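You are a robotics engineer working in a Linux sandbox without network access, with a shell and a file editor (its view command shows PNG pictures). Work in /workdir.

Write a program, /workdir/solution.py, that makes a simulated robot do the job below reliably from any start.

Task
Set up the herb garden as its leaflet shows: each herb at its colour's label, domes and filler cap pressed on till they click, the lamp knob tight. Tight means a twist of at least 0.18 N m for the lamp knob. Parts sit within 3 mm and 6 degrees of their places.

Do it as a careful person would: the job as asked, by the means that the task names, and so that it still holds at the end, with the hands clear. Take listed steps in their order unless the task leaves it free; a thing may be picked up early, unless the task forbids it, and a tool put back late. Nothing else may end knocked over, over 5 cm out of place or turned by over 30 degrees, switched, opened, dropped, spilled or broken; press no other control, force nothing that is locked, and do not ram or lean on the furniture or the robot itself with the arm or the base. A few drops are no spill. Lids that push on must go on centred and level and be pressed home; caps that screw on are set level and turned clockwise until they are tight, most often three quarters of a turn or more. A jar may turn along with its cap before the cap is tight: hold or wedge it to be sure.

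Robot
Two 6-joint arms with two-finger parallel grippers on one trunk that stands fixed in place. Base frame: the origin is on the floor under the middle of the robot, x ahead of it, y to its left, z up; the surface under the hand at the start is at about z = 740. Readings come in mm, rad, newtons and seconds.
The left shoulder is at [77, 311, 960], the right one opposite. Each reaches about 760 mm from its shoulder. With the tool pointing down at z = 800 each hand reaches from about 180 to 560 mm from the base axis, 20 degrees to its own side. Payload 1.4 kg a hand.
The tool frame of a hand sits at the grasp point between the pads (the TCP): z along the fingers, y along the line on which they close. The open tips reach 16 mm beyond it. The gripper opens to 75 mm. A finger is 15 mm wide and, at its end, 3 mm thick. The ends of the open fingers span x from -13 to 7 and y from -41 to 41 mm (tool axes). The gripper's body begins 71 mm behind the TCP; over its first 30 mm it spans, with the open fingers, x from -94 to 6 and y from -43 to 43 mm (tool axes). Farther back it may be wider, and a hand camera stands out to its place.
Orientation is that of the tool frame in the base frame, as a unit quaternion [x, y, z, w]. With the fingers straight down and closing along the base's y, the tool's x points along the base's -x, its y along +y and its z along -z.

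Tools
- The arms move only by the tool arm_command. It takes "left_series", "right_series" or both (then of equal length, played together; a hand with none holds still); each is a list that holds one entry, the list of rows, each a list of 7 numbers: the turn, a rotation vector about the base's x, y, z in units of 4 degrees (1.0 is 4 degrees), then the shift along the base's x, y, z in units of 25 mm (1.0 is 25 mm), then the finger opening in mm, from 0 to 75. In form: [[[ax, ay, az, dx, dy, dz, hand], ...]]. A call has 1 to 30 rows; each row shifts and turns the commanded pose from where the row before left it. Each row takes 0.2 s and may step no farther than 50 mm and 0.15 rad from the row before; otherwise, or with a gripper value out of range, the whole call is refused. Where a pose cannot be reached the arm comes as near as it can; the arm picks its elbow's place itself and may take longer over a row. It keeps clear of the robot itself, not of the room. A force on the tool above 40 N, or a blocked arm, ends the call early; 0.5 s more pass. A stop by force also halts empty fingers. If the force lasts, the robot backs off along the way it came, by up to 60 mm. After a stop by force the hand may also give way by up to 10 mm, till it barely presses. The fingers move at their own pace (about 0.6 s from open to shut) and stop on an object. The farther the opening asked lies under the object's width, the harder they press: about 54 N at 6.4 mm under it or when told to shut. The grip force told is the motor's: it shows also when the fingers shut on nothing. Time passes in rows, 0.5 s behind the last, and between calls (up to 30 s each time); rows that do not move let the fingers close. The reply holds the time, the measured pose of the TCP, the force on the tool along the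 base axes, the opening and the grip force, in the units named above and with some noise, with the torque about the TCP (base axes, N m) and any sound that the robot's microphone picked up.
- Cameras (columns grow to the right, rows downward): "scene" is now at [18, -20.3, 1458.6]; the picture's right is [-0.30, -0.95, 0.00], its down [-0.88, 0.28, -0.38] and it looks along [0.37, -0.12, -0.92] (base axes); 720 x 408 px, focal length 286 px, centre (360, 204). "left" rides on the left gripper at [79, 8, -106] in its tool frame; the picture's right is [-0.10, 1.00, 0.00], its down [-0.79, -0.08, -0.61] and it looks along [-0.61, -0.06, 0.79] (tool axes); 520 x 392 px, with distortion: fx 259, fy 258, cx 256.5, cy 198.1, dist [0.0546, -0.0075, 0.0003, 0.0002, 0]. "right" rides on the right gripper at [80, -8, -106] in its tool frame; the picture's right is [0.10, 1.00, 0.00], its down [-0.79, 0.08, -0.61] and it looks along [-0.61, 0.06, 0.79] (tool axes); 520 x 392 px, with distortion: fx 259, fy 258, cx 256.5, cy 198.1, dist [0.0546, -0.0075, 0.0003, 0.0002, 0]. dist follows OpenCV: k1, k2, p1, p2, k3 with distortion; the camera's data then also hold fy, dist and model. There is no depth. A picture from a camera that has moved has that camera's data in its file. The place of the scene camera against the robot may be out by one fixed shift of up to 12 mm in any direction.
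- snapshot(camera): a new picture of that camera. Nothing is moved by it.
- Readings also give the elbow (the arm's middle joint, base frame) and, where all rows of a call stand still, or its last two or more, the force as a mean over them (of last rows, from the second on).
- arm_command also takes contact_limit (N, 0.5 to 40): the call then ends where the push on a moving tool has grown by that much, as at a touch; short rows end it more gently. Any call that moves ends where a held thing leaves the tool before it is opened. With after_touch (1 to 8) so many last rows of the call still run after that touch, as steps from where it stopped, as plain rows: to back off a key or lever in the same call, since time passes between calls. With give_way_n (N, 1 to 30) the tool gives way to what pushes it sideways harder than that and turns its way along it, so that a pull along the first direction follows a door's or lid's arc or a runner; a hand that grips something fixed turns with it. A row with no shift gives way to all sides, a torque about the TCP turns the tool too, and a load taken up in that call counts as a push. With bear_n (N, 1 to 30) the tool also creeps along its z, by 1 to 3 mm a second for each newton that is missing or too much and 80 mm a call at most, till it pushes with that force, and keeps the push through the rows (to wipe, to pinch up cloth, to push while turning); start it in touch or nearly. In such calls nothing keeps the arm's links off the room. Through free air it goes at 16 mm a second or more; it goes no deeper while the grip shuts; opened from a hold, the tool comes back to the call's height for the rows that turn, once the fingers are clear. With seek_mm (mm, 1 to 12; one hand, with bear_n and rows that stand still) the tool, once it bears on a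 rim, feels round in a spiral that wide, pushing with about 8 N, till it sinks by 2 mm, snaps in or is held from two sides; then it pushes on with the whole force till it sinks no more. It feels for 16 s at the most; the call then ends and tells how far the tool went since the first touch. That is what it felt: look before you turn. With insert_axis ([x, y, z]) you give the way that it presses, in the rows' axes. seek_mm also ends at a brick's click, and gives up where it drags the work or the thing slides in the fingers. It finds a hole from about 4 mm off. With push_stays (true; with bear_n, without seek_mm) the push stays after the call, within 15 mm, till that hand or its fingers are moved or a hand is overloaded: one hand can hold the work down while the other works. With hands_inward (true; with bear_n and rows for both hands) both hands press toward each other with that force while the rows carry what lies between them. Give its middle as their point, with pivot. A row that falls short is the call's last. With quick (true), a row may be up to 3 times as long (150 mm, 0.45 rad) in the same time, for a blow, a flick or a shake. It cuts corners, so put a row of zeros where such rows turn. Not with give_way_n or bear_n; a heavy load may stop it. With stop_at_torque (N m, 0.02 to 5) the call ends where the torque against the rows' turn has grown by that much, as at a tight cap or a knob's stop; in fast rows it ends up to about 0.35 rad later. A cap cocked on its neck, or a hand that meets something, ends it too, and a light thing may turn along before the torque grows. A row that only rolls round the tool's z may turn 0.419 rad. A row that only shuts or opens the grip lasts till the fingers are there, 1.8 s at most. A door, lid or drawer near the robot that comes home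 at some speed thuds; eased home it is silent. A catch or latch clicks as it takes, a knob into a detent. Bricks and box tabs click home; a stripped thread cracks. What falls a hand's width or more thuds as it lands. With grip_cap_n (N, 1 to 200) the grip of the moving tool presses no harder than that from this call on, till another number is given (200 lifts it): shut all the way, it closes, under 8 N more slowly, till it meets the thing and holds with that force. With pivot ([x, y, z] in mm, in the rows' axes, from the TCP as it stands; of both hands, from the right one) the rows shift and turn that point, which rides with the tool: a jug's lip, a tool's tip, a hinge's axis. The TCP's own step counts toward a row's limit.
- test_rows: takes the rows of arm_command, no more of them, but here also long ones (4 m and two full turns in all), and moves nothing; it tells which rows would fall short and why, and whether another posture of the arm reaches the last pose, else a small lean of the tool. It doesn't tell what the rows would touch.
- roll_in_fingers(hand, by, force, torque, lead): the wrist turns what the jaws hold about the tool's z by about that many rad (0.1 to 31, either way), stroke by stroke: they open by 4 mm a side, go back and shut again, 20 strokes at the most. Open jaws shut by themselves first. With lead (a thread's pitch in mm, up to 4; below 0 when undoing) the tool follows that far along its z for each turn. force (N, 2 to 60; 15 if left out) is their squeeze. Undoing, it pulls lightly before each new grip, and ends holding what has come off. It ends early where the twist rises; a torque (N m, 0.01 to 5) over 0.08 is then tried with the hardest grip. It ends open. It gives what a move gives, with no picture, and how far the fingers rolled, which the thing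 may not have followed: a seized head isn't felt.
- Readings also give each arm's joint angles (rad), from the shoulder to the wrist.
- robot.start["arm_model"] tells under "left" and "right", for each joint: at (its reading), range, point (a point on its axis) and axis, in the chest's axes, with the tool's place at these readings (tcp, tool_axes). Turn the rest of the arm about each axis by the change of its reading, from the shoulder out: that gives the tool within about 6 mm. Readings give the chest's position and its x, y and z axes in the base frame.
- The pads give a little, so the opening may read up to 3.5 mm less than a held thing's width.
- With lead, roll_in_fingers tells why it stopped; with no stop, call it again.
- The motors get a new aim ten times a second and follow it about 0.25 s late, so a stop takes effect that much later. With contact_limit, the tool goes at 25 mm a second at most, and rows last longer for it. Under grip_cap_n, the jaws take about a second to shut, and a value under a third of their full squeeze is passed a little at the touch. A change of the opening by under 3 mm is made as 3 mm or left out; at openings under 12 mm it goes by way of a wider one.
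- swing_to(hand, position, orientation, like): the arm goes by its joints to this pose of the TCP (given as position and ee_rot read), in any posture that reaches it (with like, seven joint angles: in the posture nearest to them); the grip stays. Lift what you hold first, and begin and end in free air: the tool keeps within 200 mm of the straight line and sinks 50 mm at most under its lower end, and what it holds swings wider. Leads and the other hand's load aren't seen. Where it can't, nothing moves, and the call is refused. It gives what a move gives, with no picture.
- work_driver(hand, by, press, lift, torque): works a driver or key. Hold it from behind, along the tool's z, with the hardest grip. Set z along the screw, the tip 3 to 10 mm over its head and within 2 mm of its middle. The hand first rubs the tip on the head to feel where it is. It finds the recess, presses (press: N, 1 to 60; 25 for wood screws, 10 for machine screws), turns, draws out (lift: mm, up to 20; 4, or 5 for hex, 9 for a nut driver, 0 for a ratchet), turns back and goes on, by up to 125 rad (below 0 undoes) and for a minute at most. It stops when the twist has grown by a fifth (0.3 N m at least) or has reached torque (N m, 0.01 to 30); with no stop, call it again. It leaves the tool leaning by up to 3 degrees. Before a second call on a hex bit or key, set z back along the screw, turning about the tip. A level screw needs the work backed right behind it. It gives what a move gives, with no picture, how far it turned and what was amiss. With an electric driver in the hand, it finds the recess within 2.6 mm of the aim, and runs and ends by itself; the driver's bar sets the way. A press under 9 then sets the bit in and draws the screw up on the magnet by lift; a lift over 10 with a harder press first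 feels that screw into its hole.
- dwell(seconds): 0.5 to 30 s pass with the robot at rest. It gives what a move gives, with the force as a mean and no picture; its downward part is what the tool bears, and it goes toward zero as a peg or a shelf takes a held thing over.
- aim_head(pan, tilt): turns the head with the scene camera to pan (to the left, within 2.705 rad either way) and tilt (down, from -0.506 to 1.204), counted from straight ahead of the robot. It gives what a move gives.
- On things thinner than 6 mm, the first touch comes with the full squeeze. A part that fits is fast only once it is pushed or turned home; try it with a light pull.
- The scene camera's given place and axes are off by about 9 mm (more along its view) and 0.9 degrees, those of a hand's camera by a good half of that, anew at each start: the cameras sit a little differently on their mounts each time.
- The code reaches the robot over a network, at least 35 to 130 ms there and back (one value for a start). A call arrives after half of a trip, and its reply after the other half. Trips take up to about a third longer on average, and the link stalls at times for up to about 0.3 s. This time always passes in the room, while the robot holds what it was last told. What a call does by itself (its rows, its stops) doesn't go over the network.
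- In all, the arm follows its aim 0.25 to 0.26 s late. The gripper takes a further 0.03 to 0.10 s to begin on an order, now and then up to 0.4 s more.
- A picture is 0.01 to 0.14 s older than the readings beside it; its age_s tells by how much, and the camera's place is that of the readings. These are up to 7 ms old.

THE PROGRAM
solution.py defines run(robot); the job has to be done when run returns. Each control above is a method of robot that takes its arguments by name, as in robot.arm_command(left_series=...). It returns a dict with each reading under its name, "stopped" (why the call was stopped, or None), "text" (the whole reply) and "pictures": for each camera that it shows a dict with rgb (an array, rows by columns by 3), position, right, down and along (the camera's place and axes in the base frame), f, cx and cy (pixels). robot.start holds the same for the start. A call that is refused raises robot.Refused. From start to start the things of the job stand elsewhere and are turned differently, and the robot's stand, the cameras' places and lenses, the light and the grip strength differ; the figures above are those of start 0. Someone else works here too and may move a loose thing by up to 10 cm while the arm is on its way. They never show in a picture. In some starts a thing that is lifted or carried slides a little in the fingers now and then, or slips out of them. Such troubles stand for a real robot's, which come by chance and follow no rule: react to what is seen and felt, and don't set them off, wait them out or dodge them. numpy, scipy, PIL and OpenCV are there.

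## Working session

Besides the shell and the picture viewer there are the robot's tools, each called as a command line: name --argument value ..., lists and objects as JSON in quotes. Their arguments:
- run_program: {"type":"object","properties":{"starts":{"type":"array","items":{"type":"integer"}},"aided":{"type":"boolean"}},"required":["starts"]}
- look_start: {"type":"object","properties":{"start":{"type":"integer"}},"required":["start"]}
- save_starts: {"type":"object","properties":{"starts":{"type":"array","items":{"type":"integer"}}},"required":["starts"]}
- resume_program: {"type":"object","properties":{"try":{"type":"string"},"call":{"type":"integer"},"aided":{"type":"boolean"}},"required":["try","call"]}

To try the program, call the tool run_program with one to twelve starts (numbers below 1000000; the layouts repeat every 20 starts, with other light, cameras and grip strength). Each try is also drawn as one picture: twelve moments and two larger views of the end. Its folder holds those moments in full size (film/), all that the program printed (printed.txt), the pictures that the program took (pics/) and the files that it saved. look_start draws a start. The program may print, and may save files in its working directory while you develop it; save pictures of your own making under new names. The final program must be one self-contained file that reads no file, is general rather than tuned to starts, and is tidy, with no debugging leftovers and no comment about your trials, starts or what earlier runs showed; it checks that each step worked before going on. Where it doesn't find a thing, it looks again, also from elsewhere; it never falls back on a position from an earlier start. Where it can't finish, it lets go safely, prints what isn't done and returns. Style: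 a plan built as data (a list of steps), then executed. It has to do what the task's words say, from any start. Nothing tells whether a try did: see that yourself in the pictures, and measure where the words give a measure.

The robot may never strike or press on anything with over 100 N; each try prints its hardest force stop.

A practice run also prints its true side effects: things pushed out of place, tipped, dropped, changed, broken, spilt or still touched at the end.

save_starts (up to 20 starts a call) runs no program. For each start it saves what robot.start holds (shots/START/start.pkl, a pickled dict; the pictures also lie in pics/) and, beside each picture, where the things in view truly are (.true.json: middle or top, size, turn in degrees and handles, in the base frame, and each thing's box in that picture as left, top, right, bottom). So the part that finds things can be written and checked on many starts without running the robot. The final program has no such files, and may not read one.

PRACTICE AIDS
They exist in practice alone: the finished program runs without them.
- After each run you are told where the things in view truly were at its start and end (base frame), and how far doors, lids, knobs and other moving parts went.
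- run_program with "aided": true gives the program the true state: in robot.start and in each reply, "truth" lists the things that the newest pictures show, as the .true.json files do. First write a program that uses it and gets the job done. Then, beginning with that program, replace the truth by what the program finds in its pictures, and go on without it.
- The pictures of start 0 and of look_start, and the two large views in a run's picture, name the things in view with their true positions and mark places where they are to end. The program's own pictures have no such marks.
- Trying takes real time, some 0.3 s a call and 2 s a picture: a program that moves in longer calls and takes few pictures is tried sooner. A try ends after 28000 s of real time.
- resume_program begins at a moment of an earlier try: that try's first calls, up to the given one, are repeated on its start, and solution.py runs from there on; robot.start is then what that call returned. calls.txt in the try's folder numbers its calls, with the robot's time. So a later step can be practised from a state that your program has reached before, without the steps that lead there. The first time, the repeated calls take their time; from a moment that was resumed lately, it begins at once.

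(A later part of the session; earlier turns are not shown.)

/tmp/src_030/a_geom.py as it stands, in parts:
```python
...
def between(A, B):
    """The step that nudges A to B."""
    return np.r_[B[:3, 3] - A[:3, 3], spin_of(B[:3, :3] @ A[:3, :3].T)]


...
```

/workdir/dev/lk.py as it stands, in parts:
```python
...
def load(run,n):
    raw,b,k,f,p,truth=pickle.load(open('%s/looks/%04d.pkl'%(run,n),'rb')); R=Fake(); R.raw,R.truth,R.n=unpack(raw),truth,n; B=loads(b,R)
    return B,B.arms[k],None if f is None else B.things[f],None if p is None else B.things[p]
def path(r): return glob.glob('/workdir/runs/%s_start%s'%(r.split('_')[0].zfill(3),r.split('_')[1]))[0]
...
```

```bash
cd /workdir && cat src/f_bench.py src/g_way.py
```

```text
from d_sight import *
from e_arm import *

# ---------------------------------------------------------------- what stands where

REGION = np.array([(300.0, -420), (690, 420)])
HEAD_VIEWS = [(0, 0.95), (0.35, 1.15), (-0.35, 1.15)]
HAND_VIEWS = [((350, 200, 245), 0, 12, 0), ((380, 230, 175), 0, 8, 75), ((470, 220, 200), 0, 15, 30), ((420, 190, 190), -65, 10, 50)]
PARKED = (300, 370, 275)
SLIDE = np.diag([1, 0.4, 3, *np.radians([1.0, 4.0, 1.0])])     # how a part may shift between fingers that close along y


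class Bench:
    """The things on the table, kept up from pictures."""

    def __init__(self, robot):
        self.robot, self.things, self.level = robot, [], TABLE
        self.arms = [Arm(robot, side) for side in ("left", "right")]
        self.herbs = self.extent = self.home = self.site = self.picture = None
        self.chance = np.random.default_rng(0)

    def named(self, name):
        return [thing for thing in self.things if thing.name == name]

    def one(self, name):
        return self.named(name)[0]

    def group(self, thing):
        """The thing and all that is built onto it."""
        return [thing] + [member for other in self.things if other.host is thing for member in self.group(other)]

    def standing(self, but=()):
        return [thing for thing in self.things if not (thing.lost or thing in but or any(thing is arm.held for arm in self.arms))]

    def idle(self):
        return [arm for arm in self.arms if not arm.held]

    def screens(self, arm):
        """What hides things from a hand's camera: the hand itself, and what the other one holds."""
        loads = [other.held for other in self.arms if other.held and other is not arm]
        return hand_parts(arm.pose, arm.width) + [Thing("load", load.pose, load.shape) for load in loads]

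    def nearest(self, place):
        return min(self.idle(), key=lambda arm: abs(place[1] - arm.chain.points[0, 1]))

    def hush(self):
        for arm in self.arms:
            arm.heard = ""

    def clicked(self):
        return any("snap" in arm.heard for arm in self.arms)

    def snap(self, camera):
        reply = self.robot.snapshot(camera=camera)
        for arm in self.arms:
            arm.heard += reply["text"]
        self.picture = Picture(reply["pictures"][camera])
        return self.picture

    def spot(self, arm, place, yaw=0, tilt=0):
        """The tool's pose at a place given for the left hand, as a height over the table."""
        return pose(np.multiply(place, (1, arm.sign, 1)) + self.level * UP, pointing(yaw * arm.sign, tilt))

    def find(self, picture, name, region, known, screens=(), wanted=1):
        """Upright things of this name in the picture that aren't among the known ones, the clearest first."""
        kind, rated = KIT[name], []
        for shape in [kind.shape] + [MAST_IN_STAND] * (name == "mast"):
            for score, T in search(picture, shape, kind.folds, pose(self.level * UP), *region, wanted + 1):
                thing = Thing(name, T, shape)
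                if score > 0.2 and not any(other.covers(thing) for other in known if other.kind.count):
                    free = Freedom([thing], loose(4, 0, 0, 8 * bool(kind.folds)))
                    share, count = fit([(picture, [thing], screens)], [free], (5, 3), (2, 2), placed=False)[thing]
                    rated.append((score + share * count / (count + 4), Thing(name, thing.pose)))
        found = []
        for merit, thing in sorted(rated, key=lambda pair: -pair[0]):
            if merit > 0.9 and len(found) < wanted and not any(other.covers(thing) for other in found):
                found.append(thing)
        return found

    def lacking(self):
        return [name for name, kind in KIT.items() if len(self.named(name)) < kind.count]

    def gather(self, picture, screens=()):
        """Adds the parts that are still lacking."""
        for name in self.lacking():
            for thing in self.find(picture, name, REGION, self.things, screens, KIT[name].count - len(self.named(name))):
                self.things.append(thing)
                if name in STANDS_IN:
                    thing.stand = Thing(STANDS_IN[name], thing.pose)
                    self.things.append(thing.stand)

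    def calibrate(self, arm, shots):
        """Finds how the camera sits on the hand, from the fingers in these (picture, opening)."""
        views = [(picture, [Thing("finger", pose((0, side * width / 2, 0)), FINGERS[side]) for side in (1, -1)],
                  [Thing("hand", np.eye(4), BODY)]) for picture, width in shots]
        pictures = [picture for picture, _ in shots]
        for picture in pictures:
            picture.pose = arm.mount
        mount = Freedom(pictures, loose(4, 4, 0.5, 0.5), arm.mount[:3, 3])
        scatter(views[0], mount, 1)
        fit(views, [mount], (6, 5, 4), (3, 2, 2), placed=False)
        arm.mount = pictures[0].pose

    def adjust(self, views):
        """Sets the cameras and the things right together."""
        stands = [thing.stand for thing in self.things]
        groups = [[thing] + [thing.stand] * bool(thing.stand) for thing in self.things if thing not in stands]
        fit(views, [Freedom([picture, *hand], loose(8, 8, 2, 2), picture.pose[:3, 3]) for picture, _, hand in views]
            + [Freedom(group, loose(6, 0, 0, 4 * bool(group[0].kind.folds))) for group in groups], (5, 4, 3), (3, 2, 2))
        points = np.vstack([carry(thing.pose, thing.shape.points) for thing in self.things if thing.kind.count])
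        self.extent = np.array([points.min(0), points.max(0)])[:, :2]

    def add_mat(self, views):
        """Takes the rim of the mat, on whose middle the kit lies, as a landmark if it shows."""
        mat, rated = Thing("mat", np.eye(4)), []
        views = [(picture, [mat], self.things + hand) for picture, _, hand in views]
        for offset in itertools.product((-7, 3), repeat=2):
            mat.pose = pose((*self.extent.mean(0) + offset, self.level), about("z", yaw_of(self.one("tank").pose)))
            fit(views, [Freedom([mat], loose(5, 0, 0, 2))], (6, 5, 4), (3, 2))
            merit = np.mean([np.prod(Outline(*view, True).agreement()[mat]) for view in views])
            rated.append((merit, mat.pose))
        mat.pose = best(rated)
        print("  mat", [round(m) for m, _ in rated])
        if max(merit for merit, _ in rated) > 30:
            self.things.append(mat)

    def survey(self):
        """Finds all the parts, how the hands' cameras sit, and how the arms err."""
        for arm in self.arms:
            arm.glide(arm.line(self.spot(arm, PARKED), 35))
        for pan, tilt in HEAD_VIEWS:
            self.robot.aim_head(pan=pan, tilt=tilt)
            scene = self.snap("scene")
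            if self.things:
                refit((scene, self.things, []), Freedom([scene], loose(5, 5, 1, 1), scene.pose[:3, 3]), (0, 1))
            self.gather(scene)
            if not self.lacking():
                break
        if len(self.things) < 3:
            raise Trouble("the kit is not to be seen")
        views, stops = [(scene, self.things, [])], []
        for arm in self.arms:
            shots = []
            for place, yaw, tilt, opening in HAND_VIEWS:
                arm.opening = opening
                arm.glide(arm.leaning(arm.line(self.spot(arm, place, yaw, tilt), 35)))
                arm.fingers(opening)
                shots.append((self.snap(arm.side), arm.width, arm.q, arm.pose))
            arm.glide(arm.line(self.spot(arm, PARKED), 35))
            self.calibrate(arm, [shot[:2] for shot in shots])
            for picture, width, q, tool in shots:
                picture.pose, hand = tool @ arm.mount, hand_parts(tool, width)
                shares = refit((picture, self.things, hand), Freedom([picture, *hand], loose(8, 8, 2.5, 2.5), picture.pose[:3, 3]), (1, 1.5, 2))
                print("  view", round(share_of(shares, self.things, 200)[0], 2), between(tool, picture.pose @ inverse(arm.mount)) * np.repeat([1, 57], 3))
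                self.gather(picture, hand)
                views.append((picture, self.things, hand))
                stops.append((arm, q, tool, picture))
        if self.lacking():
            raise Trouble("not found: " + ", ".join(self.lacking()))
        self.adjust(views)
        self.add_mat(views)
        self.adjust(views)
        self.read_labels(scene)
        shift = np.mean([between(picture.pose @ inverse(arm.mount), tool)[:3] for arm, _, tool, picture in stops], 0)
        move(self.things, pose(shift))
        self.level, self.extent = self.level + shift[2], self.extent + shift[:2]
        for arm, q, _, picture in stops:
            arm.learn(q, pose(shift) @ picture.pose @ inverse(arm.mount))
        self.home = self.one("tank").pose
        self.site = pose(self.one("deck").pose[:3, 3] + (4, 0, 0), self.home[:3, :3])

    def read_labels(self, picture):
        """Which herb belongs in which hole."""
        deck = self.one("deck")
        spots = np.array([(x + dx, y + dy, DECK_TOP) for x, y in LABELS for dx in (-2, 0, 2) for dy in range(-15, 16, 3)])
        seen = hues(picture.sample(picture.project(carry(deck.pose, spots)))).reshape(len(LABELS), -1, 3)[..., 1:].mean(1)
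        seen = unit(seen - hues(GREY)[1:])
        self.herbs = max(itertools.permutations(HERBS),
                         key=lambda order: np.sum(seen * unit(hues([HERBS[herb] for herb in order])[:, 1:] - hues(GREY)[1:])))
        deck.shape = Shape(deck_solids(self.herbs))

    def freedom(self, thing):
        """How a thing that is in focus may be out."""
        turn = 1.5 * bool(thing.kind.folds or not thing.upright)
        if thing.in_stand:
            return Freedom([thing], loose(0.5, 0, 0.3, turn), thing.pose[:3, 3])
        play = 0.5 * bool(thing.host or abs(thing.pose[2, 3] - self.level) > 1)
        return Freedom(self.group(thing), loose(1.5, play, play, turn))

    def find_again(self, thing, screens, share):
        """Looks round a thing that shows badly, and moves it to where it shows clearly better."""
        group, was = self.group(thing), thing.pose
        others = self.standing(group)
        view, rated = (self.picture, group, others + screens), [(max(0.6, share + 0.3), was)]

        def weigh(shares):
            share, count = share_of(shares, group)
            rated.append((share * (count > 20), thing.pose))

        if not thing.in_stand:
            weigh(refit(view, Freedom(group, loose(4, 0, 0, 4 * bool(thing.kind.folds))), (0, 2)))
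        for found in self.find(self.picture, thing.name, np.clip(was[:2, 3] + [[-130], [130]], *REGION), others, screens):
            if not (thing.stand and np.linalg.norm(between(thing.stand.pose, found.pose)[:3]) < 25):
                turn = yaw_of(was) - yaw_of(found.pose)
                move(group, found.pose @ pose(turn=about("z", (turn, 0, 180 * round(turn / 180))[thing.kind.folds])) @ inverse(thing.pose))
                weigh(fit([view], [self.freedom(thing)], (3, 2)))
        move(group, best(rated) @ inverse(thing.pose))
        if apart(was, thing.pose) > 1: print("  moved", thing.name, round(share, 2), [round(float(m), 2) for m, _ in rated], between(was, thing.pose)[:3])

    def align(self, arm, hand, landmarks, focus, placed):
        """Sets the hand right by the landmarks, then all that its picture shows together."""
        picture, things, held = self.picture, self.standing(), [arm.held] if arm.held else []
        camera = Freedom([picture, *hand, *held], arm.spread(), arm.pose[:3, 3])
        refit((picture, landmarks, self.standing(landmarks) + hand + held), camera, (0, 1.5, 4), -0.15)
        shares, freedoms = Outline(picture, things, hand + held, True).agreement(), []
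        for thing in (thing for thing in things if not thing.host and thing is not placed):
            share, count = share_of(shares, self.group(thing))
            if thing.kind.count and (share < 0.5 and count > 8 if thing is focus else share < 0.2 and count > 30):
                self.find_again(thing, hand + held, share)
            if thing is not focus and count > 8:
                freedoms.append(Freedom(self.group(thing), loose(0.5, 0, 0, 0.3 * bool(thing.kind.folds))))
        sought = [self.freedom(focus)] if focus else []
        sought += [Freedom([placed], loose(0.5, 2, 1.5, 2 * bool(placed.kind.folds)))] if placed else []
        shares = fit([(picture, things + held, hand)], [camera, *sought, *freedoms], (4, 3, 2, 2))
        for free in freedoms:
            free.go(0.2 * free.moved)
        return shares

    def look(self, arm, focus=None, placed=None):
        """Sets the arm, what it holds and the thing in focus right by a picture from the hand; a part just placed
        may lie any way. Tells how well each thing shows, and at how many points."""
        picture, things, held = self.snap(arm.side), self.standing(), [arm.held] if arm.held else []
        picture.pose, hand = arm.pose @ arm.mount, self.screens(arm)
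        movers, rated = [picture, *hand, *held, *things], []
        were = [mover.pose for mover in movers]
        for doubted in ([], self.group(focus)) if focus else [[]]:
            put(movers, were)
            shares = self.align(arm, hand, self.standing(doubted), focus, placed)
            rated.append((share_of(shares, things, 200)[0], (shares, [mover.pose for mover in movers])))
            if rated[0][0] > 0.68:
                break
        shares, poses = best(rated)
        if share_of(shares, things, 200)[0] < 0.3:
            put(movers, were)
            return shares
        put(movers, poses)
        arm.correct(picture.pose @ inverse(arm.mount))
        if held and not arm.held.shape.clear:
            slide = Freedom(held, np.kron(np.eye(2), about("z", yaw_of(arm.pose))) @ SLIDE, carry(arm.pose, PAD))
            refit((picture, held, things + hand), slide, (0, 2), 0.15, 0.55)
            arm.grasp = inverse(arm.pose) @ arm.held.pose
        return shares
from f_bench import *

# ---------------------------------------------------------------- keeping clear

class Relief:
    """How high things stand over the bench, each widened by some margins. Round the kit other things may stand."""
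    CELL, CORNER, CELLS, MARGINS = 2.0, np.array([120.0, -560]), (360, 560), np.array([0, 2, 4, 6, 10, 16])

    def __init__(self, bench, without=()):
        x, y = np.indices(self.CELLS) * self.CELL + self.CORNER[:, None, None]
        low, high = bench.extent
        aside = np.clip(2 * (np.maximum(y - high[1], low[1] - y) - 25), 0, 110)
        height = (bench.level + np.where(x > high[0] + 50, 290, aside)).astype(np.float32)
        tops = []
        for thing in bench.things:
            if not (thing.lost or thing in without):
                upward = thing.shape.normals @ thing.pose[2, :3] > 0.2
                tops += list(carry(thing.pose, thing.shape.points)[thing.shape.faces[upward]])
        built = np.zeros_like(height)
        for face in sorted(tops, key=lambda face: face[:, 2].max()):
            cells = np.round((face[:, :2] - self.CORNER) / self.CELL).astype(np.int32)
            cv2.fillConvexPoly(built, cells[:, ::-1].copy(), float(face[:, 2].max()))
        discs = [cv2.getStructuringElement(cv2.MORPH_ELLIPSE, (margin + 1, margin + 1)) for margin in self.MARGINS]
        self.heights = np.dstack([cv2.dilate(np.maximum(height, built), disc) for disc in discs])

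    def under(self, poses, points):
        """The height of each point at each pose, and the widened heights under it."""
        poses = np.asarray(poses, np.float32)
        at = points.astype(np.float32) @ poses[:, :3, :3].swapaxes(1, 2) + poses[:, None, :3, 3]
        cells = np.clip(np.round((at[..., :2] - self.CORNER) / self.CELL).astype(int), 0, np.subtract(self.CELLS, 1))
        return at[..., 2], self.heights[cells[..., 0], cells[..., 1]]

    def room(self, poses, points, landing):
        """How many mm the points keep clear at each pose. What lies just under the landing ones is harmless."""
        rooms = []
        for some in np.array_split(poses, len(poses) * len(points) // 10 ** 6 + 1):
            z, heights = self.under(some, points)
            heights -= 8 * ((heights < z.min(1)[:, None, None]) & np.reshape(landing, (-1, 1)))
            rooms.append(np.minimum(z[..., None] - heights, self.MARGINS).max(2).min(1))
        return np.concatenate(rooms)

    def lift(self, poses, points):
        """How much higher each pose has to be to keep well clear."""
        z, heights = self.under(poses, points)
        return np.maximum((heights[..., -1] - z).max(1) + self.MARGINS[-1], 0)

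    def ground(self, poses, shape):
        """At what height a shape's origin comes to rest when it is lowered at each pose; it slips by what its rim only grazes."""
        skin = shape.skin(shape.radius / 4)
        heights = self.under(poses, shape.middle + 0.8 * (skin - shape.middle))[1][..., 0]
        return (heights - poses[:, 2, :3] @ skin.T).max(1)


def travel(bench, arm, goal):
    """Up, over all that is in the way, and to the goal or as low over it as keeps well clear."""
    points = hand_points(max(arm.width, arm.opening))
    if arm.held:
        points = np.r_[points, carry(arm.grasp, arm.held.shape.skin(8))]
    start, relief = arm.pose, Relief(bench, [arm.held])
    step = between(start, goal)
    shares = np.linspace(0, 1, int(max(np.linalg.norm(step[:2]), 200 * np.linalg.norm(step[3:])) / 10) + 2)
    way = [blend(start, goal, share) for share in shares]
    z = np.array([T[2, 3] for T in way])
    safe = maximum_filter1d(z + relief.lift(way, points) - step[2] * shares, 5) + step[2] * shares
    safe = np.minimum(np.maximum.accumulate(safe), np.maximum.accumulate(safe[::-1])[::-1])
    corners = [start] + [raised(T, height) for T, height in zip(way, safe - z)]
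    steps = np.array([between(a, b) for a, b in zip(corners, corners[1:])])
    length = np.r_[0, np.cumsum(np.linalg.norm(steps * [1, 1, 1.5, 250, 250, 250], axis=1) + 1e-6)]
    n = int(length[-1] / (20 if arm.held else 28) * 1.25) + 2
    time = np.arange(1, n + 1) / n
    marks = np.interp(length[-1] * (time - 0.1 * np.sin(2 * np.pi * time)), length, np.arange(len(length)) - 1e-9)
    arm.glide(arm.leaning([nudged(corners[int(mark)], steps[int(mark)] * (mark - int(mark))) for mark in marks]))


def park(bench, arm):
    """Takes a hand to its own side; one that holds something stays low over the mat."""
    goal = pose((0, arm.sign * 225, 25)) @ bench.site @ inverse(arm.grasp) if arm.held else bench.spot(arm, PARKED)
    if np.linalg.norm(between(arm.pose, goal)[:2 if arm.held else 3]) > 60:
        travel(bench, arm, goal)


def only(bench, arm):
    """Gets the other hand out of the way."""
    for other in bench.arms:
        if other is not arm:
            park(bench, other)


# ---------------------------------------------------------------- choosing grasps and places

TILTS, YAWS = np.arange(0, 46, 3), np.arange(-90, 91, 15)


@dataclasses.dataclass
class Grasp:
    """An arm, its tool's pose on a thing, the thing's width there, the pose to which the arm can bring it,
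    and by how much the fingers open wider."""
    arm: Arm
    tool: np.ndarray
    width: float
    goal: np.ndarray = None
    play: float = 16


def lowest_tip(turn):
    return min(TIPS, key=lambda corner: corner @ turn[2, :3])


def gripping(tips, yaw, tilt):
    """The tool in a part's frame: the pads on its upright axis, the fingertips down to that height."""
    turn = pointing(yaw, tilt)
    return pose([*-(turn @ PAD)[:2], tips - turn[2] @ lowest_tip(turn)], turn)


def strain(arm, relief, tools, width, lift):
    """What speaks against each of these poses: being out of reach, or close to things."""
    tools, points = np.array(tools), hand_points(width)
    cost, good = np.full(len(tools), np.inf), arm.reaches(tools, 12) & arm.reaches(raised(tools, lift), 6)
    if good.any():
        room = relief.room(tools[good], points, points[:, 2] > -25)
        facing = np.degrees(np.arctan2(*(tools[good, :2, 3] - arm.chain.points[0, :2]).T[::-1]))
        twist = np.abs((np.array([yaw_of(T) for T in tools[good]]) - facing / 2 + 180) % 360 - 180)
        cost[good] = np.where(room > 1, 60 / np.maximum(room, 1) + 0.04 * twist, np.inf)
    return cost


def choose_grasp(bench, thing, goal, rise):
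    """The best grasp to bring a thing that stands or leans to its goal, which is turned to suit if the thing is round; or None."""
    if lean_of(thing.pose) > 55:
        return None
    kind, relief, rated = thing.kind, Relief(bench, [thing]), [(-np.inf, None)]
    turns = (0, 180) if kind.folds else YAWS - yaw_of(thing.pose)
    holds = [(yaw + turn, width) for yaw, width in kind.widths.items() for turn in turns]
    tools = np.array([[pose((kind.hold, 0, 0)) @ gripping(kind.tips, yaw, tilt) for tilt in TILTS] for yaw, _ in holds])
    if kind.folds != 1:
        turn = yaw_of(inverse(goal) @ thing.pose)
        goal = goal @ pose(turn=about("z", 180 * round(turn / 180) if kind.folds else turn))
    for arm in bench.idle():
        taking, leaving = np.zeros((2, len(holds), len(TILTS)))
        for k, (_, width) in enumerate(holds):
            taking[k] = strain(arm, relief, thing.pose @ tools[k], width + 16, 40)
            leaving[k] = strain(arm, relief, goal @ tools[k], width + 8, rise)
        cost = taking[:, None] + leaving + 0.25 * np.abs(TILTS - 8)
        for i, j, k in np.argwhere(cost < np.inf):
            turn = holds[j][0] - holds[i][0]
            if not kind.folds or turn % (360 / kind.folds) == 0:
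                rated.append((-cost[i, j, k], Grasp(arm, tools[i, k], holds[i][1], goal @ pose(turn=about("z", turn)))))
    return best(rated)


def any_grips(thing, T):
    """(tool, width) in a thing's frame for the ways to take it where it lies anyhow at T: across it, or by its ends."""
    kind, skin, grips = thing.kind, thing.shape.skin(4), []
    turns = (0, 180) if kind.folds else np.degrees(np.arctan2(T[2, 1], T[2, 0])) + np.arange(0, 360, 20)
    cuts = [(yaw, min(kind.tips + 7, kind.height - 4), width) for yaw, width in kind.widths.items()]
    cuts += [(yaw, height, np.ptp(skin[np.abs(skin[:, 2] - height) < 7] @ about("z", yaw)[:, 1]))
             for yaw in kind.widths for height in np.linspace(10, kind.tips + 7, 3)[:2] if kind.tips > 30]
    lines = [(about("z", yaw + turn)[:, 1], height, width) for yaw, height, width in cuts for turn in turns]
    lines += [(sign * UP, kind.height / 2, kind.height) for sign in (1, -1) if kind.height < 60]
    floor = T[2, 3] - thing.shape.depth(T) + 2.5
    for line, height, width in lines:
        x, y, z = T[:3, :3] @ line
        for tilt in range(-45, 51, 5) if abs(z) < 0.75 else ():
            turn = about("z", np.degrees(np.arctan2(-x, y))) @ about("x", np.degrees(np.arcsin(z))) @ pointing(0, tilt)
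            tool = pose(carry(T, (kind.hold, 0, height)) - turn @ PAD, turn)
            lowest = carry(tool, lowest_tip(tool))[2] - abs(z) * (width / 2 + 8)
            grips.append((inverse(T) @ raised(tool, max(floor - lowest, 0)), width))
    return grips


def any_grasps(bench, relief, thing):
    """(cost, grasp) for the grips that a hand can have on a thing where it lies, the best first."""
    found = []
    for arm, play in itertools.product(bench.idle(), (14, 7)):
        for width, grips in itertools.groupby(any_grips(thing, thing.pose), lambda grip: grip[1]):
            tools = np.array([tool for tool, _ in grips])
            costs = strain(arm, relief, thing.pose @ tools, width + play, 40) + 10 * (1 + (thing.pose @ tools)[:, 2, 2])
            costs += 200 / play - 0.3 * tools[:, 2, 3]
            found += [(cost, Grasp(arm, tool, width, play=play)) for cost, tool in zip(costs, tools) if cost < np.inf]
    return sorted(found, key=lambda pair: pair[0])


def free_places(bench, relief, thing, grasp, turn):
    """The costs and poses of places where a thing so held can be left, turned so but for its yaw."""
    low, high = bench.extent
    draws = bench.chance.uniform([*low, 0], [*high, 360], (2500, 3))
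    places = np.array([pose((x, y, bench.level + thing.shape.depth(turn)), about("z", yaw) @ turn) for x, y, yaw in draws])
    plans = (places[:, :2, :3] @ thing.shape.points.T + places[:, :2, 3:]).swapaxes(1, 2)
    room = relief.room(raised(places, 8), thing.shape.skin(8), True) * np.all((plans > low) & (plans < high), (1, 2))
    places, costs = places[room > 5], 60 / room[room > 5]
    costs = costs + strain(grasp.arm, relief, places @ grasp.tool, grasp.width + 11, 30) if len(places) else costs
    return costs[costs < np.inf], places[costs < np.inf]


def righting(bench, relief, thing, places):
    """What it costs to take a thing up from each of these places, all alike but for their yaw, so that it can be set upright."""
    costs = np.full(len(places), 100.0)
    for (tool, width), arm in itertools.product(any_grips(thing, places[0]), bench.idle()):
        ends = [flip @ tool for flip in thing.kind.flips if abs((places[0] @ tool)[2, 1]) < 0.1]
        if any(abs(end[2, 1]) < 0.1 and abs(tilt_of(end) - 4) < 32 + 0.3 * end[2, 3] + thing.kind.steady for end in ends):
            costs = np.minimum(costs, strain(arm, relief, places @ tool, width + 12, 40))
    return costs


def choose_turn(bench, thing, without=()):
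    """The best grasp to set a thing upright on a free place, else to lay it where it can be set upright next; or None."""
    relief = Relief(bench, [thing, *without])
    moves = [(cost + 0.2 * abs(tilt), grasp, pointing(0, tilt) @ grasp.tool[:3, :3].T)
             for cost, grasp in any_grasps(bench, relief, thing) for tilt in range(-60, 71, 5)]
    leans = np.array([lean_of(thing.kind.righted(pose(turn=turn))) for _, _, turn in moves])
    for lean, within in ((0, thing.kind.steady), (90, 22), (lean_of(thing.pose), 10)):
        rated, tried = [], set()
        near = [(cost + 0.7 * miss, grasp, turn) for (cost, grasp, turn), miss in zip(moves, np.abs(leans - lean)) if miss < within]
        for cost, grasp, turn in sorted(near, key=lambda move: move[0]):
            sort = (grasp.arm, *np.round(6 * np.r_[turn[2, 2], grasp.tool[2, 3] / 200, (turn @ grasp.tool[:3, :3])[2]]))
            if sort not in tried and len(rated) < 4 and len(tried) < 16:
                tried.add(sort)
                costs, places = free_places(bench, relief, thing, grasp, turn)
                if len(places):
                    costs = costs + cost + (righting(bench, relief, thing, places) if lean else 0)
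                    rated.append((-costs.min(), dataclasses.replace(grasp, goal=places[costs.argmin()])))
        if rated:
            return best(rated)
    return None


def next_to_move(bench, thing):
    """The thing itself if a hand can take it where it lies, else a loose part that hems it in."""
    near = [other for other in bench.standing([thing]) if other.kind.count and not other.host and other.shape.radius < 50]
    near.sort(key=lambda other: np.linalg.norm(other.middle - thing.middle))
    for k, other in enumerate([thing] + near[:4]):
        if choose_turn(bench, thing, near[:k]):
            return other
    raise Trouble(f"no hand can take the {thing.name} where it lies")
```

```bash
cd /workdir && grep -n "STEP 2[0-4]\|stroke\|STOP\|^P [a-z]" runs/033_start14/log.txt | cut -c1-230 | tail -60; grep -h "STOP" runs/03[123]_*/log.txt | sed 's/STOP [0-9]* //; s/[0-9.]\+/N/g' | sort | uniq -c
```

```text
32:P filter into the tank: (forced) the filter has slipped
149:  STOP 326 stopped in row 7 (left hand): the held thing left the tool; the commanded pose is now the measured one
150:P herb at its label: the chive has slipped out of the fingers
200:P dome pressed on: (forced) the dome has slipped
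279:== STEP 20 call 593 lamp onto the mast
284:P lamp onto the mast: (forced) the lamp has slipped
303:P lamp onto the mast: the right hand does not get to the tank
324:== STEP 21 call 693 knob onto its screw
336:== STEP 22 call 722 knob tight
340:P  stroke 0 0 108 -42 [-6.2 -5.4 -0.2] [5 -3 3] 24.4 knob [85.8 0 24.4] lamp [0.2 -3.4 0.2]
342:P  stroke 1 0 108 -42 [-3.3 -3.9 0.7] [3 -4 6] 24.4 knob [85.8 0 24.4] lamp [0.8 -3.2 0.3]
344:P  stroke 2 0 108 -42 [-4 -3.4 -0.5] [-6 -7 4] 24.4 knob [85.8 0 24.4] lamp [0.9 -3 0.3]
347:P  stroke 3 0 108 -42 [-3.3 -2.4 0.2] [-2 -9 3] 24.4 knob [85.5 0.1 22.9] lamp [0.7 -3.4 0.1]
349:P  stroke 4 0 108 -42 [-4 -3.6 0.5] [-2 -5 7] 24.4 knob [85.5 0.1 22.9] lamp [0.5 -3.3 0]
351:P  stroke 5 0 108 -42 [2 1.4 -0.8] [-5 -9 6] 24.6 knob [85.5 0.1 22.9] lamp [0.3 -3.3 -0]
354:P  stroke 6 0 108 -42 [-2.6 -3.5 0.1] [-2 -12 4] 24.4 knob [85.4 0.1 21.7] lamp [-0.1 -3.4 0.2]
356:P  stroke 7 0 108 -42 [-4.1 -4.4 0.3] [10 -10 5] 24.9 knob [85.4 0.1 21.7] lamp [0.1 -3.2 0.3]
358:P  stroke 8 0 108 -42 [-5.6 -5.9 -0.1] [0 -6 1] 24.4 knob [85.4 0.1 21.7] lamp [-0.3 -3.1 0.1]
361:P  stroke 9 0 108 -42 [-5.2 -6.6 0.2] [5 -6 2] 24.6 knob [85.1 0.1 20.4] lamp [0 -3.5 0.2]
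363:P  stroke 10 0 108 -42 [-3.1 -3.8 0.7] [5 -5 7] 24.4 knob [85.1 0.1 20.4] lamp [0.1 -3.3 0.3]
365:P  stroke 11 0 108 -42 [-3.6 -4 -0.4] [6 -5 2] 24.6 knob [85.1 0.1 20.4] lamp [0 -3.1 0.4]
368:P  stroke 12 0 108 -42 [-4.7 -3.8 -0.1] [-3 -2 5] 24.2 knob [85.1 0.2 19.2] lamp [-0.3 -3.4 0.4]
370:P  stroke 13 0 108 -42 [-4.6 -4.4 0.4] [14 -14 4] 24.6 knob [85.1 0.2 19.2] lamp [-0.2 -3 0.3]
374:P knob tight: the lamp is not where it was
378:  STOP 837 stopped in row 21 (right hand): the held thing left the tool; the commanded pose is now the measured one
379:P  stroke 0 1 96 -29 [-0.4 0.3 1] [-1 -1 0] 0.4 knob [85.1 0.2 19.2] lamp [-0.3 -2.1 -0.1]
383:  STOP 847 stopped in row 4 (right hand): the torque grew by the amount asked; the commanded pose is now the measured one
384:P  stroke 1 2 96 79 [-4 -1.9 -0.6] [4 -14 1] 24.6 knob [85.2 0.3 18] lamp [-0.4 -1.2 -0.6]
386:== STEP 23 call 850 garden back to the tank's place
402:== STEP 24 call 871 None
      2   stopped in row N (left hand): the held thing left the tool; the commanded pose is now the measured one
      1   stopped in row N (right hand): the held thing left the tool; the commanded pose is now the measured one
     16   stopped in row N (right hand): the torque grew by the amount asked; the commanded pose is now the measured one
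```

```bash
cd /workdir && sed -n 336,390p runs/033_start14/log.txt | cut -c1-230
```

```text
== STEP 22 call 722 knob tight
725 1128s screw r tcp[508 -26 967] y108 t29 fix[-5.3 -2.1 -9.5 -1.6 1.3 0.3] w42.5 0.78 | lamp 0.78/340 d[0.1 -1.7 0.7]
728 1132s screw r tcp[487 -35 949] y108 t30 fix[1.8 3.1 6.4 0.8 -0.8 -0.2] w42.5 0.72 | lamp 0.75/367 d[0.4 -0.5 -0.5]
730 1133s screw r tcp[486 -39 944] y108 t30 fix[0.2 0.2 0.5 0 -0.2 0.1] w42.5 0.74 | lamp 0.78/367 d[-0.2 0.4 0.1]
P  stroke 0 0 108 -42 [-6.2 -5.4 -0.2] [5 -3 3] 24.4 knob [85.8 0 24.4] lamp [0.2 -3.4 0.2]
736 1151s screw r tcp[486 -38 945] y108 t30 fix[-0.9 0.9 -0.7 -0.4 0.1 0.2] w42.5 0.71 | lamp 0.74/367 d[-0.2 -1 0.1]
P  stroke 1 0 108 -42 [-3.3 -3.9 0.7] [3 -4 6] 24.4 knob [85.8 0 24.4] lamp [0.8 -3.2 0.3]
742 1169s screw r tcp[486 -41 944] y108 t30 fix[-1.1 1.2 -0.3 -0.3 0.1 0.2] w42.5 0.69 | lamp 0.73/364 d[-0.2 0.3 -0]
P  stroke 2 0 108 -42 [-4 -3.4 -0.5] [-6 -7 4] 24.4 knob [85.8 0 24.4] lamp [0.9 -3 0.3]
746 1179s screw r tcp[481 -30 944] y-42 t30 fix[0.8 0 -0.6 0.1 0.1 -0] w42.5 0.81 | lamp 0.81/447 d[-0.1 1.3 -0.3] | knob 0.85/88 rel[83.3 -0.5 172]
749 1188s screw r tcp[486 -40 942] y108 t31 fix[-1.1 1 -0.8 -0.2 0 0.2] w42.5 0.72 | lamp 0.78/362 d[0.3 -1.5 0.1]
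P  stroke 3 0 108 -42 [-3.3 -2.4 0.2] [-2 -9 3] 24.4 knob [85.5 0.1 22.9] lamp [0.7 -3.4 0.1]
755 1206s screw r tcp[487 -40 942] y108 t32 fix[-0.7 0.8 -0.7 -0.1 0 0.1] w42.5 0.73 | lamp 0.77/364 d[0.1 0.5 -0.1]
P  stroke 4 0 108 -42 [-4 -3.6 0.5] [-2 -5 7] 24.4 knob [85.5 0.1 22.9] lamp [0.5 -3.3 0]
761 1224s screw r tcp[486 -40 942] y108 t32 fix[-0.9 0.5 -0.7 -0.2 0 0.2] w42.5 0.71 | lamp 0.76/364 d[0.1 0.6 -0]
P  stroke 5 0 108 -42 [2 1.4 -0.8] [-5 -9 6] 24.6 knob [85.5 0.1 22.9] lamp [0.3 -3.3 -0]
765 1234s screw r tcp[481 -28 940] y-42 t29 fix[0.3 -0.9 -0.7 0.1 0 -0.1] w41.8 0.84 | lamp 0.79/459 d[-0.8 1.7 0] | knob 0.89/92 rel[82.9 1.1 170.8]
768 1242s screw r tcp[485 -37 941] y108 t30 fix[-0.9 0.4 -0.4 -0.2 -0.1 0.1] w41.8 0.73 | lamp 0.77/366 d[0.6 -1.1 0.2]
P  stroke 6 0 108 -42 [-2.6 -3.5 0.1] [-2 -12 4] 24.4 knob [85.4 0.1 21.7] lamp [-0.1 -3.4 0.2]
774 1260s screw r tcp[486 -39 940] y108 t31 fix[-0.6 0.5 -0.5 -0.1 0 0.1] w42.5 0.75 | lamp 0.77/364 d[0.1 -0.2 0]
P  stroke 7 0 108 -42 [-4.1 -4.4 0.3] [10 -10 5] 24.9 knob [85.4 0.1 21.7] lamp [0.1 -3.2 0.3]
780 1278s screw r tcp[487 -39 941] y108 t31 fix[-1.1 0.1 -1.2 -0.2 0.1 0.1] w41.8 0.73 | lamp 0.77/361 d[-0.2 1 -0.1]
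P  stroke 8 0 108 -42 [-5.6 -5.9 -0.1] [0 -6 1] 24.4 knob [85.4 0.1 21.7] lamp [-0.3 -3.1 0.1]
784 1288s screw r tcp[482 -27 943] y-42 t29 fix[0.3 -0.6 -0.4 0.1 0.1 -0.1] w42.5 0.83 | lamp 0.78/442 d[-0.4 0.3 -0.2] | knob 0.85/89 rel[82.8 1.1 169.6]
787 1296s screw r tcp[486 -37 942] y108 t31 fix[-1.2 0.6 -0.7 -0.3 0 0.1] w42.5 0.71 | lamp 0.73/357 d[0.6 -1.5 0.3]
P  stroke 9 0 108 -42 [-5.2 -6.6 0.2] [5 -6 2] 24.6 knob [85.1 0.1 20.4] lamp [0 -3.5 0.2]
793 1314s screw r tcp[488 -39 940] y108 t31 fix[-0.8 0.2 -0.6 -0.2 0 0.1] w41.8 0.72 | lamp 0.70/352 d[0.1 0.1 0]
P  stroke 10 0 108 -42 [-3.1 -3.8 0.7] [5 -5 7] 24.4 knob [85.1 0.1 20.4] lamp [0.1 -3.3 0.3]
799 1332s screw r tcp[488 -40 939] y108 t31 fix[-0.6 0 -0.7 -0.2 0 0.1] w41.6 0.72 | lamp 0.72/359 d[-0.3 0.5 0.1]
P  stroke 11 0 108 -42 [-3.6 -4 -0.4] [6 -5 2] 24.6 knob [85.1 0.1 20.4] lamp [0 -3.1 0.4]
803 1342s screw r tcp[480 -27 942] y-42 t28 fix[0.2 -0.2 -0.4 0.2 0.1 0] w41.6 0.82 | lamp 0.78/449 d[-0.4 0.8 -0.3] | knob 0.79/88 rel[82.9 1.3 168.5]
807 1351s screw r tcp[486 -39 940] y108 t31 fix[-0.9 -0.2 -1.1 -0.3 0 0.1] w41.6 0.73 | lamp 0.72/356 d[0.4 -0.6 0.3]
P  stroke 12 0 108 -42 [-4.7 -3.8 -0.1] [-3 -2 5] 24.2 knob [85.1 0.2 19.2] lamp [-0.3 -3.4 0.4]
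813 1369s screw r tcp[486 -38 936] y108 t31 fix[-1.2 -0.1 -1.4 -0.3 0.1 0.1] w42.0 0.72 | lamp 0.71/361 d[-0.1 0 -0.1]
P  stroke 13 0 108 -42 [-4.6 -4.4 0.4] [14 -14 4] 24.6 knob [85.1 0.2 19.2] lamp [-0.2 -3 0.3]
821 1389s screw r tcp[489 -37 946] y108 t32 fix[-1.1 -0.3 -1.4 -0.1 -0.2 0] w41.8 0.73 | lamp 0.75/348 d[-0.5 1.1 -0.9]
824 1392s screw r tcp[507 -27 943] y108 t33 fix[-0.3 -0.1 -0.5 0 -0.1 0] w42.0 0.43 | lamp 0.16/308 d[1.2 0.1 0.2]
826 1397s screw r tcp[507 -28 942] y108 t33 fix[0.3 -0.7 -0.2 0.2 -0.2 0.2] w42.0 0.47 | lamp 0.18/316 d[1.4 -1 -0.4]
P knob tight: the lamp is not where it was
829 1403s screw r tcp[496 -37 969] y96 t32 fix[-1.1 -0.8 -2.2 -0.3 0.3 -0.2] w41.8 0.79 | lamp 0.80/347 d[-0.5 -1.8 1.9]
832 1406s screw r tcp[485 -41 938] y96 t31 fix[0.5 1.3 2.3 0.1 -0.1 -0.5] w41.8 0.65 | lamp 0.68/359 d[-1.5 1.9 -1]
835 1410s screw r tcp[486 -39 941] y96 t31 fix[-0.2 0.8 1 0 0 -0.1] w41.8 0.67 | lamp 0.75/355 d[0.1 0.3 -0]
  STOP 837 stopped in row 21 (right hand): the held thing left the tool; the commanded pose is now the measured one
P  stroke 0 1 96 -29 [-0.4 0.3 1] [-1 -1 0] 0.4 knob [85.1 0.2 19.2] lamp [-0.3 -2.1 -0.1]
839 1421s screw r tcp[474 -28 949] y-28 t28 fix[-1.5 1 0.4 0.3 -0.2 0.3] w41.6 0.87 | lamp 0.82/430 d[1.1 -1.6 0.3] | knob 0.79/84 rel[85.3 -0.1 166]
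843 1430s screw r tcp[485 -37 934] y96 t30 fix[-1.1 1.4 -0.2 0 0 -0.3] w41.6 0.67 | lamp 0.71/353 d[-1.1 1.8 -0.5]
845 1433s screw r tcp[486 -37 935] y96 t30 fix[-0.2 0.7 0.2 0 -0.1 -0.1] w41.6 0.68 | lamp 0.71/357 d[0 0.5 -0.3]
  STOP 847 stopped in row 4 (right hand): the torque grew by the amount asked; the commanded pose is now the measured one
P  stroke 1 2 96 79 [-4 -1.9 -0.6] [4 -14 1] 24.6 knob [85.2 0.3 18] lamp [-0.4 -1.2 -0.6]
849 1439s screw r tcp[486 -37 937] y78 t30 fix[0 1.1 0.4 0 -0.1 -0.2] w41.6 0.77 | lamp 0.78/396 d[0.5 -1.7 0.9] | knob 0.66/92 rel[84.3 0.3 166.7]
== STEP 23 call 850 garden back to the tank's place
852 1447s push_tank r tcp[267 -40 835] y89 t-0 fix[1.3 -0.1 1.4 0.1 0.1 -0.2] w74.6 0.84 | tank 0.87/444 d[1.2 0 1.3]
855 1450s push_tank r tcp[287 -42 793] y91 t-0 fix[0.2 -0.3 -0.2 -0.2 0.3 0.1] w74.6 0.81 | tank 0.88/459 d[0.5 0.3 0]
857 1454s push_tank r tcp[314 -43 796] y92 t-0 fix[-0.6 0.8 -1.1 0.2 -0.1 0.3] w73.7 0.73 | tank 0.87/455 d[0.7 -1.7 0.4]
P  pushed 157 9 8.4 [135.3 -2.5 0 0 0 -1.5]
```

```bash
cd /workdir && ls runs/033_start14 | head -20; sed -n 812,828p runs/033_start14/calls.txt | cut -c1-400; cat dev/lk.py | head -30; cat dev/raw.py
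```

```text
calls.txt
film
film.png
log.txt
looks
pics
printed.txt
solution.py
start.pkl
state0.pkl
state1.pkl
state10.pkl
state11.pkl
state12.pkl
state13.pkl
state14.pkl
state15.pkl
state16.pkl
state17.pkl
state18.pkl
812 1369.1 s arm_command
813 1369.2 s snapshot
814 1371.9 s arm_command
815 1377.7 s arm_command
816 1378.9 s arm_command
817 1385.6 s arm_command
818 1387.0 s arm_command
819 1388.0 s arm_command
820 1389.0 s arm_command
821 1389.1 s snapshot
822 1391.1 s arm_command
823 1392.5 s arm_command
824 1392.6 s snapshot
825 1397.2 s arm_command
826 1397.3 s snapshot
827 1400.7 s arm_command
828 1403.0 s arm_command
"""lk.py RUN n... : redo these looks with the present code and draw them (n suffixed with r: raw picture)"""
import sys,glob
from harness import *
from vis import grid
class Fake:
    n=clock=0
    def snapshot(s,camera): s.last=dict(text='',pictures={camera:s.raw}); return s.last
def load(run,n):
    raw,b,k,f,p,truth=pickle.load(open('%s/looks/%04d.pkl'%(run,n),'rb')); R=Fake(); R.raw,R.truth,R.n=unpack(raw),truth,n; B=loads(b,R)
    return B,B.arms[k],None if f is None else B.things[f],None if p is None else B.things[p]
def path(r): return glob.glob('/workdir/runs/%s_start%s'%(r.split('_')[0].zfill(3),r.split('_')[1]))[0]
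if __name__=='__main__':
    ims=[]
    for n in sys.argv[2:]:
        B,a,f,p=load(path(sys.argv[1]),int(n.rstrip('r'))); B.look(a,f,p)
        o=Outline(B.picture,B.standing()+[a.held]*bool(a.held),hand_parts(a.pose,a.width),True)
        if n[-1]=='r': o.rows=o.rows[:0]
        im=draw(o,1.5 if len(sys.argv)<7 else 1); cv2.putText(im,n,(5,25),0,0.9,(0,255,255),2); ims.append(im)
    cv2.imwrite('/workdir/pics/m.png',grid(ims,2 if len(ims)<5 else 3))
"""raw.py RUN_START:n ... raw pictures of looks"""
import sys,pickle,cv2,glob,numpy as np
from vis import grid
ims=[]
for a in sys.argv[1:]:
    r,n=a.split(':'); p='/workdir/runs/%s_start%s'%(r.split('_')[0].zfill(3),r.split('_')[1])
    im=cv2.imdecode(pickle.load(open('%s/looks/%04d.pkl'%(p,int(n)),'rb'))[0]['rgb'],1)[::-1,::-1,::-1].copy(); cv2.putText(im,a,(5,20),0,0.6,(0,255,255),2); ims.append(im)
cv2.imwrite('/workdir/pics/m.png',grid(ims,3))
```

```bash
cd /workdir/dev && python raw.py 33_14:813 33_14:821 33_14:824 33_14:826 33_14:832 33_14:835
```

```text
(no output)
```

View /workdir/pics/m.png

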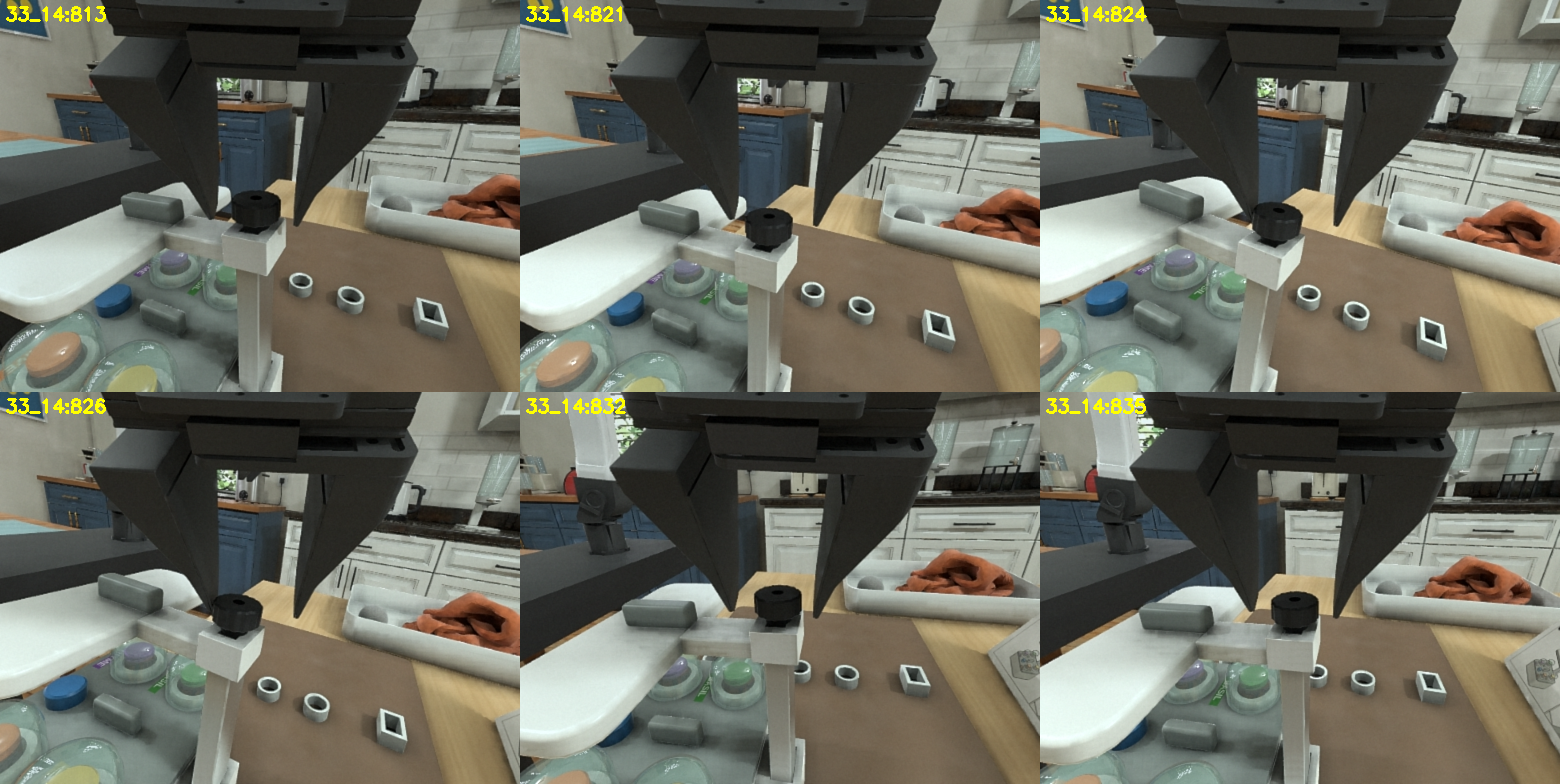

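```bash
cd /workdir/dev && cat > t62.py <<'E'
from lk import *
np.set_printoptions(precision=3,suppress=True,linewidth=200)
for r,ns in (('33_14',(725,730,799,807,813,821,824,826,829,832,835)),):
  for n in ns:
    B,a,f,p=load(path(r),n)
    print(n,'q',a.q,'sag',a.sag*D,'err',a.error*D,'aim-told',between(a.told,a.aim)*D, 'F',a.force)
  print(a.chain.low,a.chain.high)
E
python t62.py; cat ../src/c_chain.py
```

```text
725 q [ 0.495  0.87   0.59   1.337  1.071 -1.4  ] sag [-0.565  0.648  1.868  0.071  0.056 -0.028] err [ 0.  0.  0.  0. -0. -0.] aim-told [-26.553 -10.869  -9.215  -3.307   6.459   0.405] F [-7.8 -2.2 -4.7]
730 q [ 0.482  0.811  0.81   1.309  1.054 -1.414] sag [ 0.48  -0.386  1.77  -0.067 -0.104 -0.116] err [-2.262  1.295 -1.413 -0.444  0.23   0.083] aim-told [ 2.482 -2.571  7.009  0.185 -1.354 -0.181] F [4.7 1.8 1.7]
799 q [ 0.47   0.849  0.766  1.34   1.021 -1.424] sag [-2.195  1.247  0.882 -0.015 -0.396 -0.105] err [-0.  0. -0. -0. -0.  0.] aim-told [-2.6    1.266 -3.794 -0.178  0.237 -0.104] F [-5.4 -2.5 -2.2]
807 q [ 0.476  0.847  0.766  1.34   1.03  -1.417] sag [-2.701  2.235  0.264 -0.038 -0.503 -0.133] err [ 0. -0. -0.  0.  0.  0.] aim-told [-3.67   3.749  4.737  0.106 -1.211 -0.122] F [1.5 0.3 0.3]
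813 q [ 0.477  0.863  0.749  1.351  1.028 -1.417] sag [-2.788  2.239  0.789  0.045 -0.617 -0.141] err [-0. -0. -0. -0. -0.  0.] aim-told [-2.12   1.74  -2.271  0.175 -0.321 -0.052] F [5.6 3.2 1.7]
821 q [ 0.473  0.856  0.724  1.358  1.02  -1.419] sag [-3.573  2.649 -0.293 -0.108 -0.532 -0.187] err [-0. -0. -0. -0.  0.  0.] aim-told [-4.518  3.645  0.048 -0.169 -0.859 -0.206] F [-0.8 -1.  -1.4]
824 q [ 0.47   0.922  0.621  1.342  1.004 -1.414] sag [-5.973  0.249 -2.693 -0.658  0.018 -0.016] err [-0.99  -0.255 -1.281 -0.043 -0.173  0.036] aim-told [-22.707 -12.022 -13.919  -3.693   4.67    0.23 ] F [-3.6 -0.5  0.9]
826 q [ 0.47   0.922  0.623  1.342  1.004 -1.414] sag [-5.973  0.249 -2.693 -0.658  0.018 -0.016] err [-1.249 -0.379 -1.726  0.005 -0.256  0.071] aim-told [-22.607 -11.822 -13.719  -3.665   4.517   0.185] F [-3.3 -0.2  1.3]
829 q [ 0.471  0.851  0.635  1.347  1.044 -1.185] sag [-7.173 -0.908 -2.433 -0.929  0.294 -0.133] err [-0.696 -0.776 -1.399  0.116 -0.339  0.197] aim-told [-14.74   -2.636  -7.866  -2.128   2.821  -0.469] F [-7.1 -2.6 -5.1]
832 q [ 0.473  0.786  0.885  1.213  1.046 -1.183] sag [-5.475  0.559 -2.692 -0.653 -0.034 -0.27 ] err [-1.509 -1.309 -2.958 -0.121 -0.073  0.025] aim-told [-4.189  3.427 -8.477 -0.73   0.121 -0.492] F [-0.1  0.6  0.5]
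835 q [ 0.473  0.769  0.906  1.19   1.046 -1.187] sag [-4.73   1.773 -2.242 -0.452 -0.218 -0.238] err [-1.01  -0.03  -0.645 -0.024 -0.146 -0.471] aim-told [-3.776  4.8    4.456  0.415 -1.075 -0.162] F [-0.2 -0.4 -0.3]
[-2.583 -1.536  0.035 -1.536  0.035 -2.059] [3.019 2.059 3.054 1.536 3.107 2.059]
from a_geom import *

# ---------------------------------------------------------------- kinematics

DOWN = np.diag([-1.0, 1.0, -1.0])


def pointing(yaw, tilt):
    """The tool turned by yaw about the vertical, its fingers leaning away from the camera by tilt."""
    return about("z", yaw) @ about("y", -tilt) @ DOWN


def tilt_of(tool):
    return np.degrees(np.arctan2(-tool[2, 0], -tool[2, 2]))


class Chain:
    """One arm's joints. Joint angles and poses may come in stacks."""

    def __init__(self, start, side):
        model = start["arm_model"][side]
        chest = pose(start["chest position"], Rotation.from_matrix(np.transpose(start["chest axes"])).as_matrix())
        self.real = real = np.linalg.norm(model["axis"], axis=1) > 0.5
        self.rest = np.array(model["at"])[real]
        self.low, self.high = np.array(model["range"])[real].T
        self.points = carry(chest, model["point"])[real]
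        self.axes = unit(np.array(model["axis"])[real]) @ chest[:3, :3].T
        self.tool = chest @ pose(model["tcp"], Rotation.from_matrix(np.transpose(model["tool_axes"])).as_matrix())
        self.twists = np.zeros((6, 4, 4))
        self.twists[:, :3, :3] = np.cross(np.eye(3), self.axes[:, None])
        self.bend(np.zeros(15))

    def bend(self, flaws):
        """Shifts the joints' zeros (6 numbers), the tool on the wrist (6) and the whole arm (3)."""
        self.rest, self.points = self.rest - flaws[:6], self.points + flaws[12:]
        self.tool = pose(flaws[12:]) @ self.tool @ pose(flaws[6:9], spin(flaws[9:12]))
        self.twists[:, :3, 3] = np.cross(self.points, self.axes)

    def bending(self, q):
        """How the tool shifts and turns with each flaw."""
        T, J = self.forward(q)
        return np.c_[J, np.kron(np.eye(2), T[:3, :3]), np.eye(6, 3)]

    def forward(self, q):
        """The tool's pose, and how it shifts and turns with each joint."""
        turn = (q - self.rest)[..., None, None]
        links = np.eye(4) + np.sin(turn) * self.twists + (1 - np.cos(turn)) * (self.twists @ self.twists)
        for k in range(1, 6):
            links[..., k, :, :] = links[..., k - 1, :, :] @ links[..., k, :, :]
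        T = links[..., 5, :, :] @ self.tool
        axes = np.einsum("...kij,kj->...ki", links[..., :3, :3], self.axes)
        points = np.einsum("...kij,kj->...ki", links[..., :3, :3], self.points) + links[..., :3, 3]
        return T, np.concatenate([np.cross(axes, T[..., None, :3, 3] - points), axes], -1).swapaxes(-1, -2)

    def solve(self, T, q, rounds=30):
        """Joint angles near q for the pose T, and by how many mm they miss it."""
        q = np.broadcast_to(q, T.shape[:-2] + (6,)).copy()
        scale = np.array([1, 1, 1, 200, 200, 200])
        for _ in range(rounds):
            now, J = self.forward(q)
            turn = Rotation.from_matrix(T[..., :3, :3] @ now[..., :3, :3].swapaxes(-1, -2)).as_rotvec()
            miss = np.concatenate([T[..., :3, 3] - now[..., :3, 3], turn], -1) * scale
            if np.abs(miss).max() < 0.003:
                break
            J = J * scale[:, None]
            step = np.linalg.solve(J.swapaxes(-1, -2) @ J + 60 * np.eye(6), J.swapaxes(-1, -2) @ miss[..., None])[..., 0]
            q = np.clip(q + step / np.maximum(1, np.abs(step).max(-1, keepdims=True) / 0.4), self.low, self.high)
        return q, np.linalg.norm(miss, axis=-1)
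```

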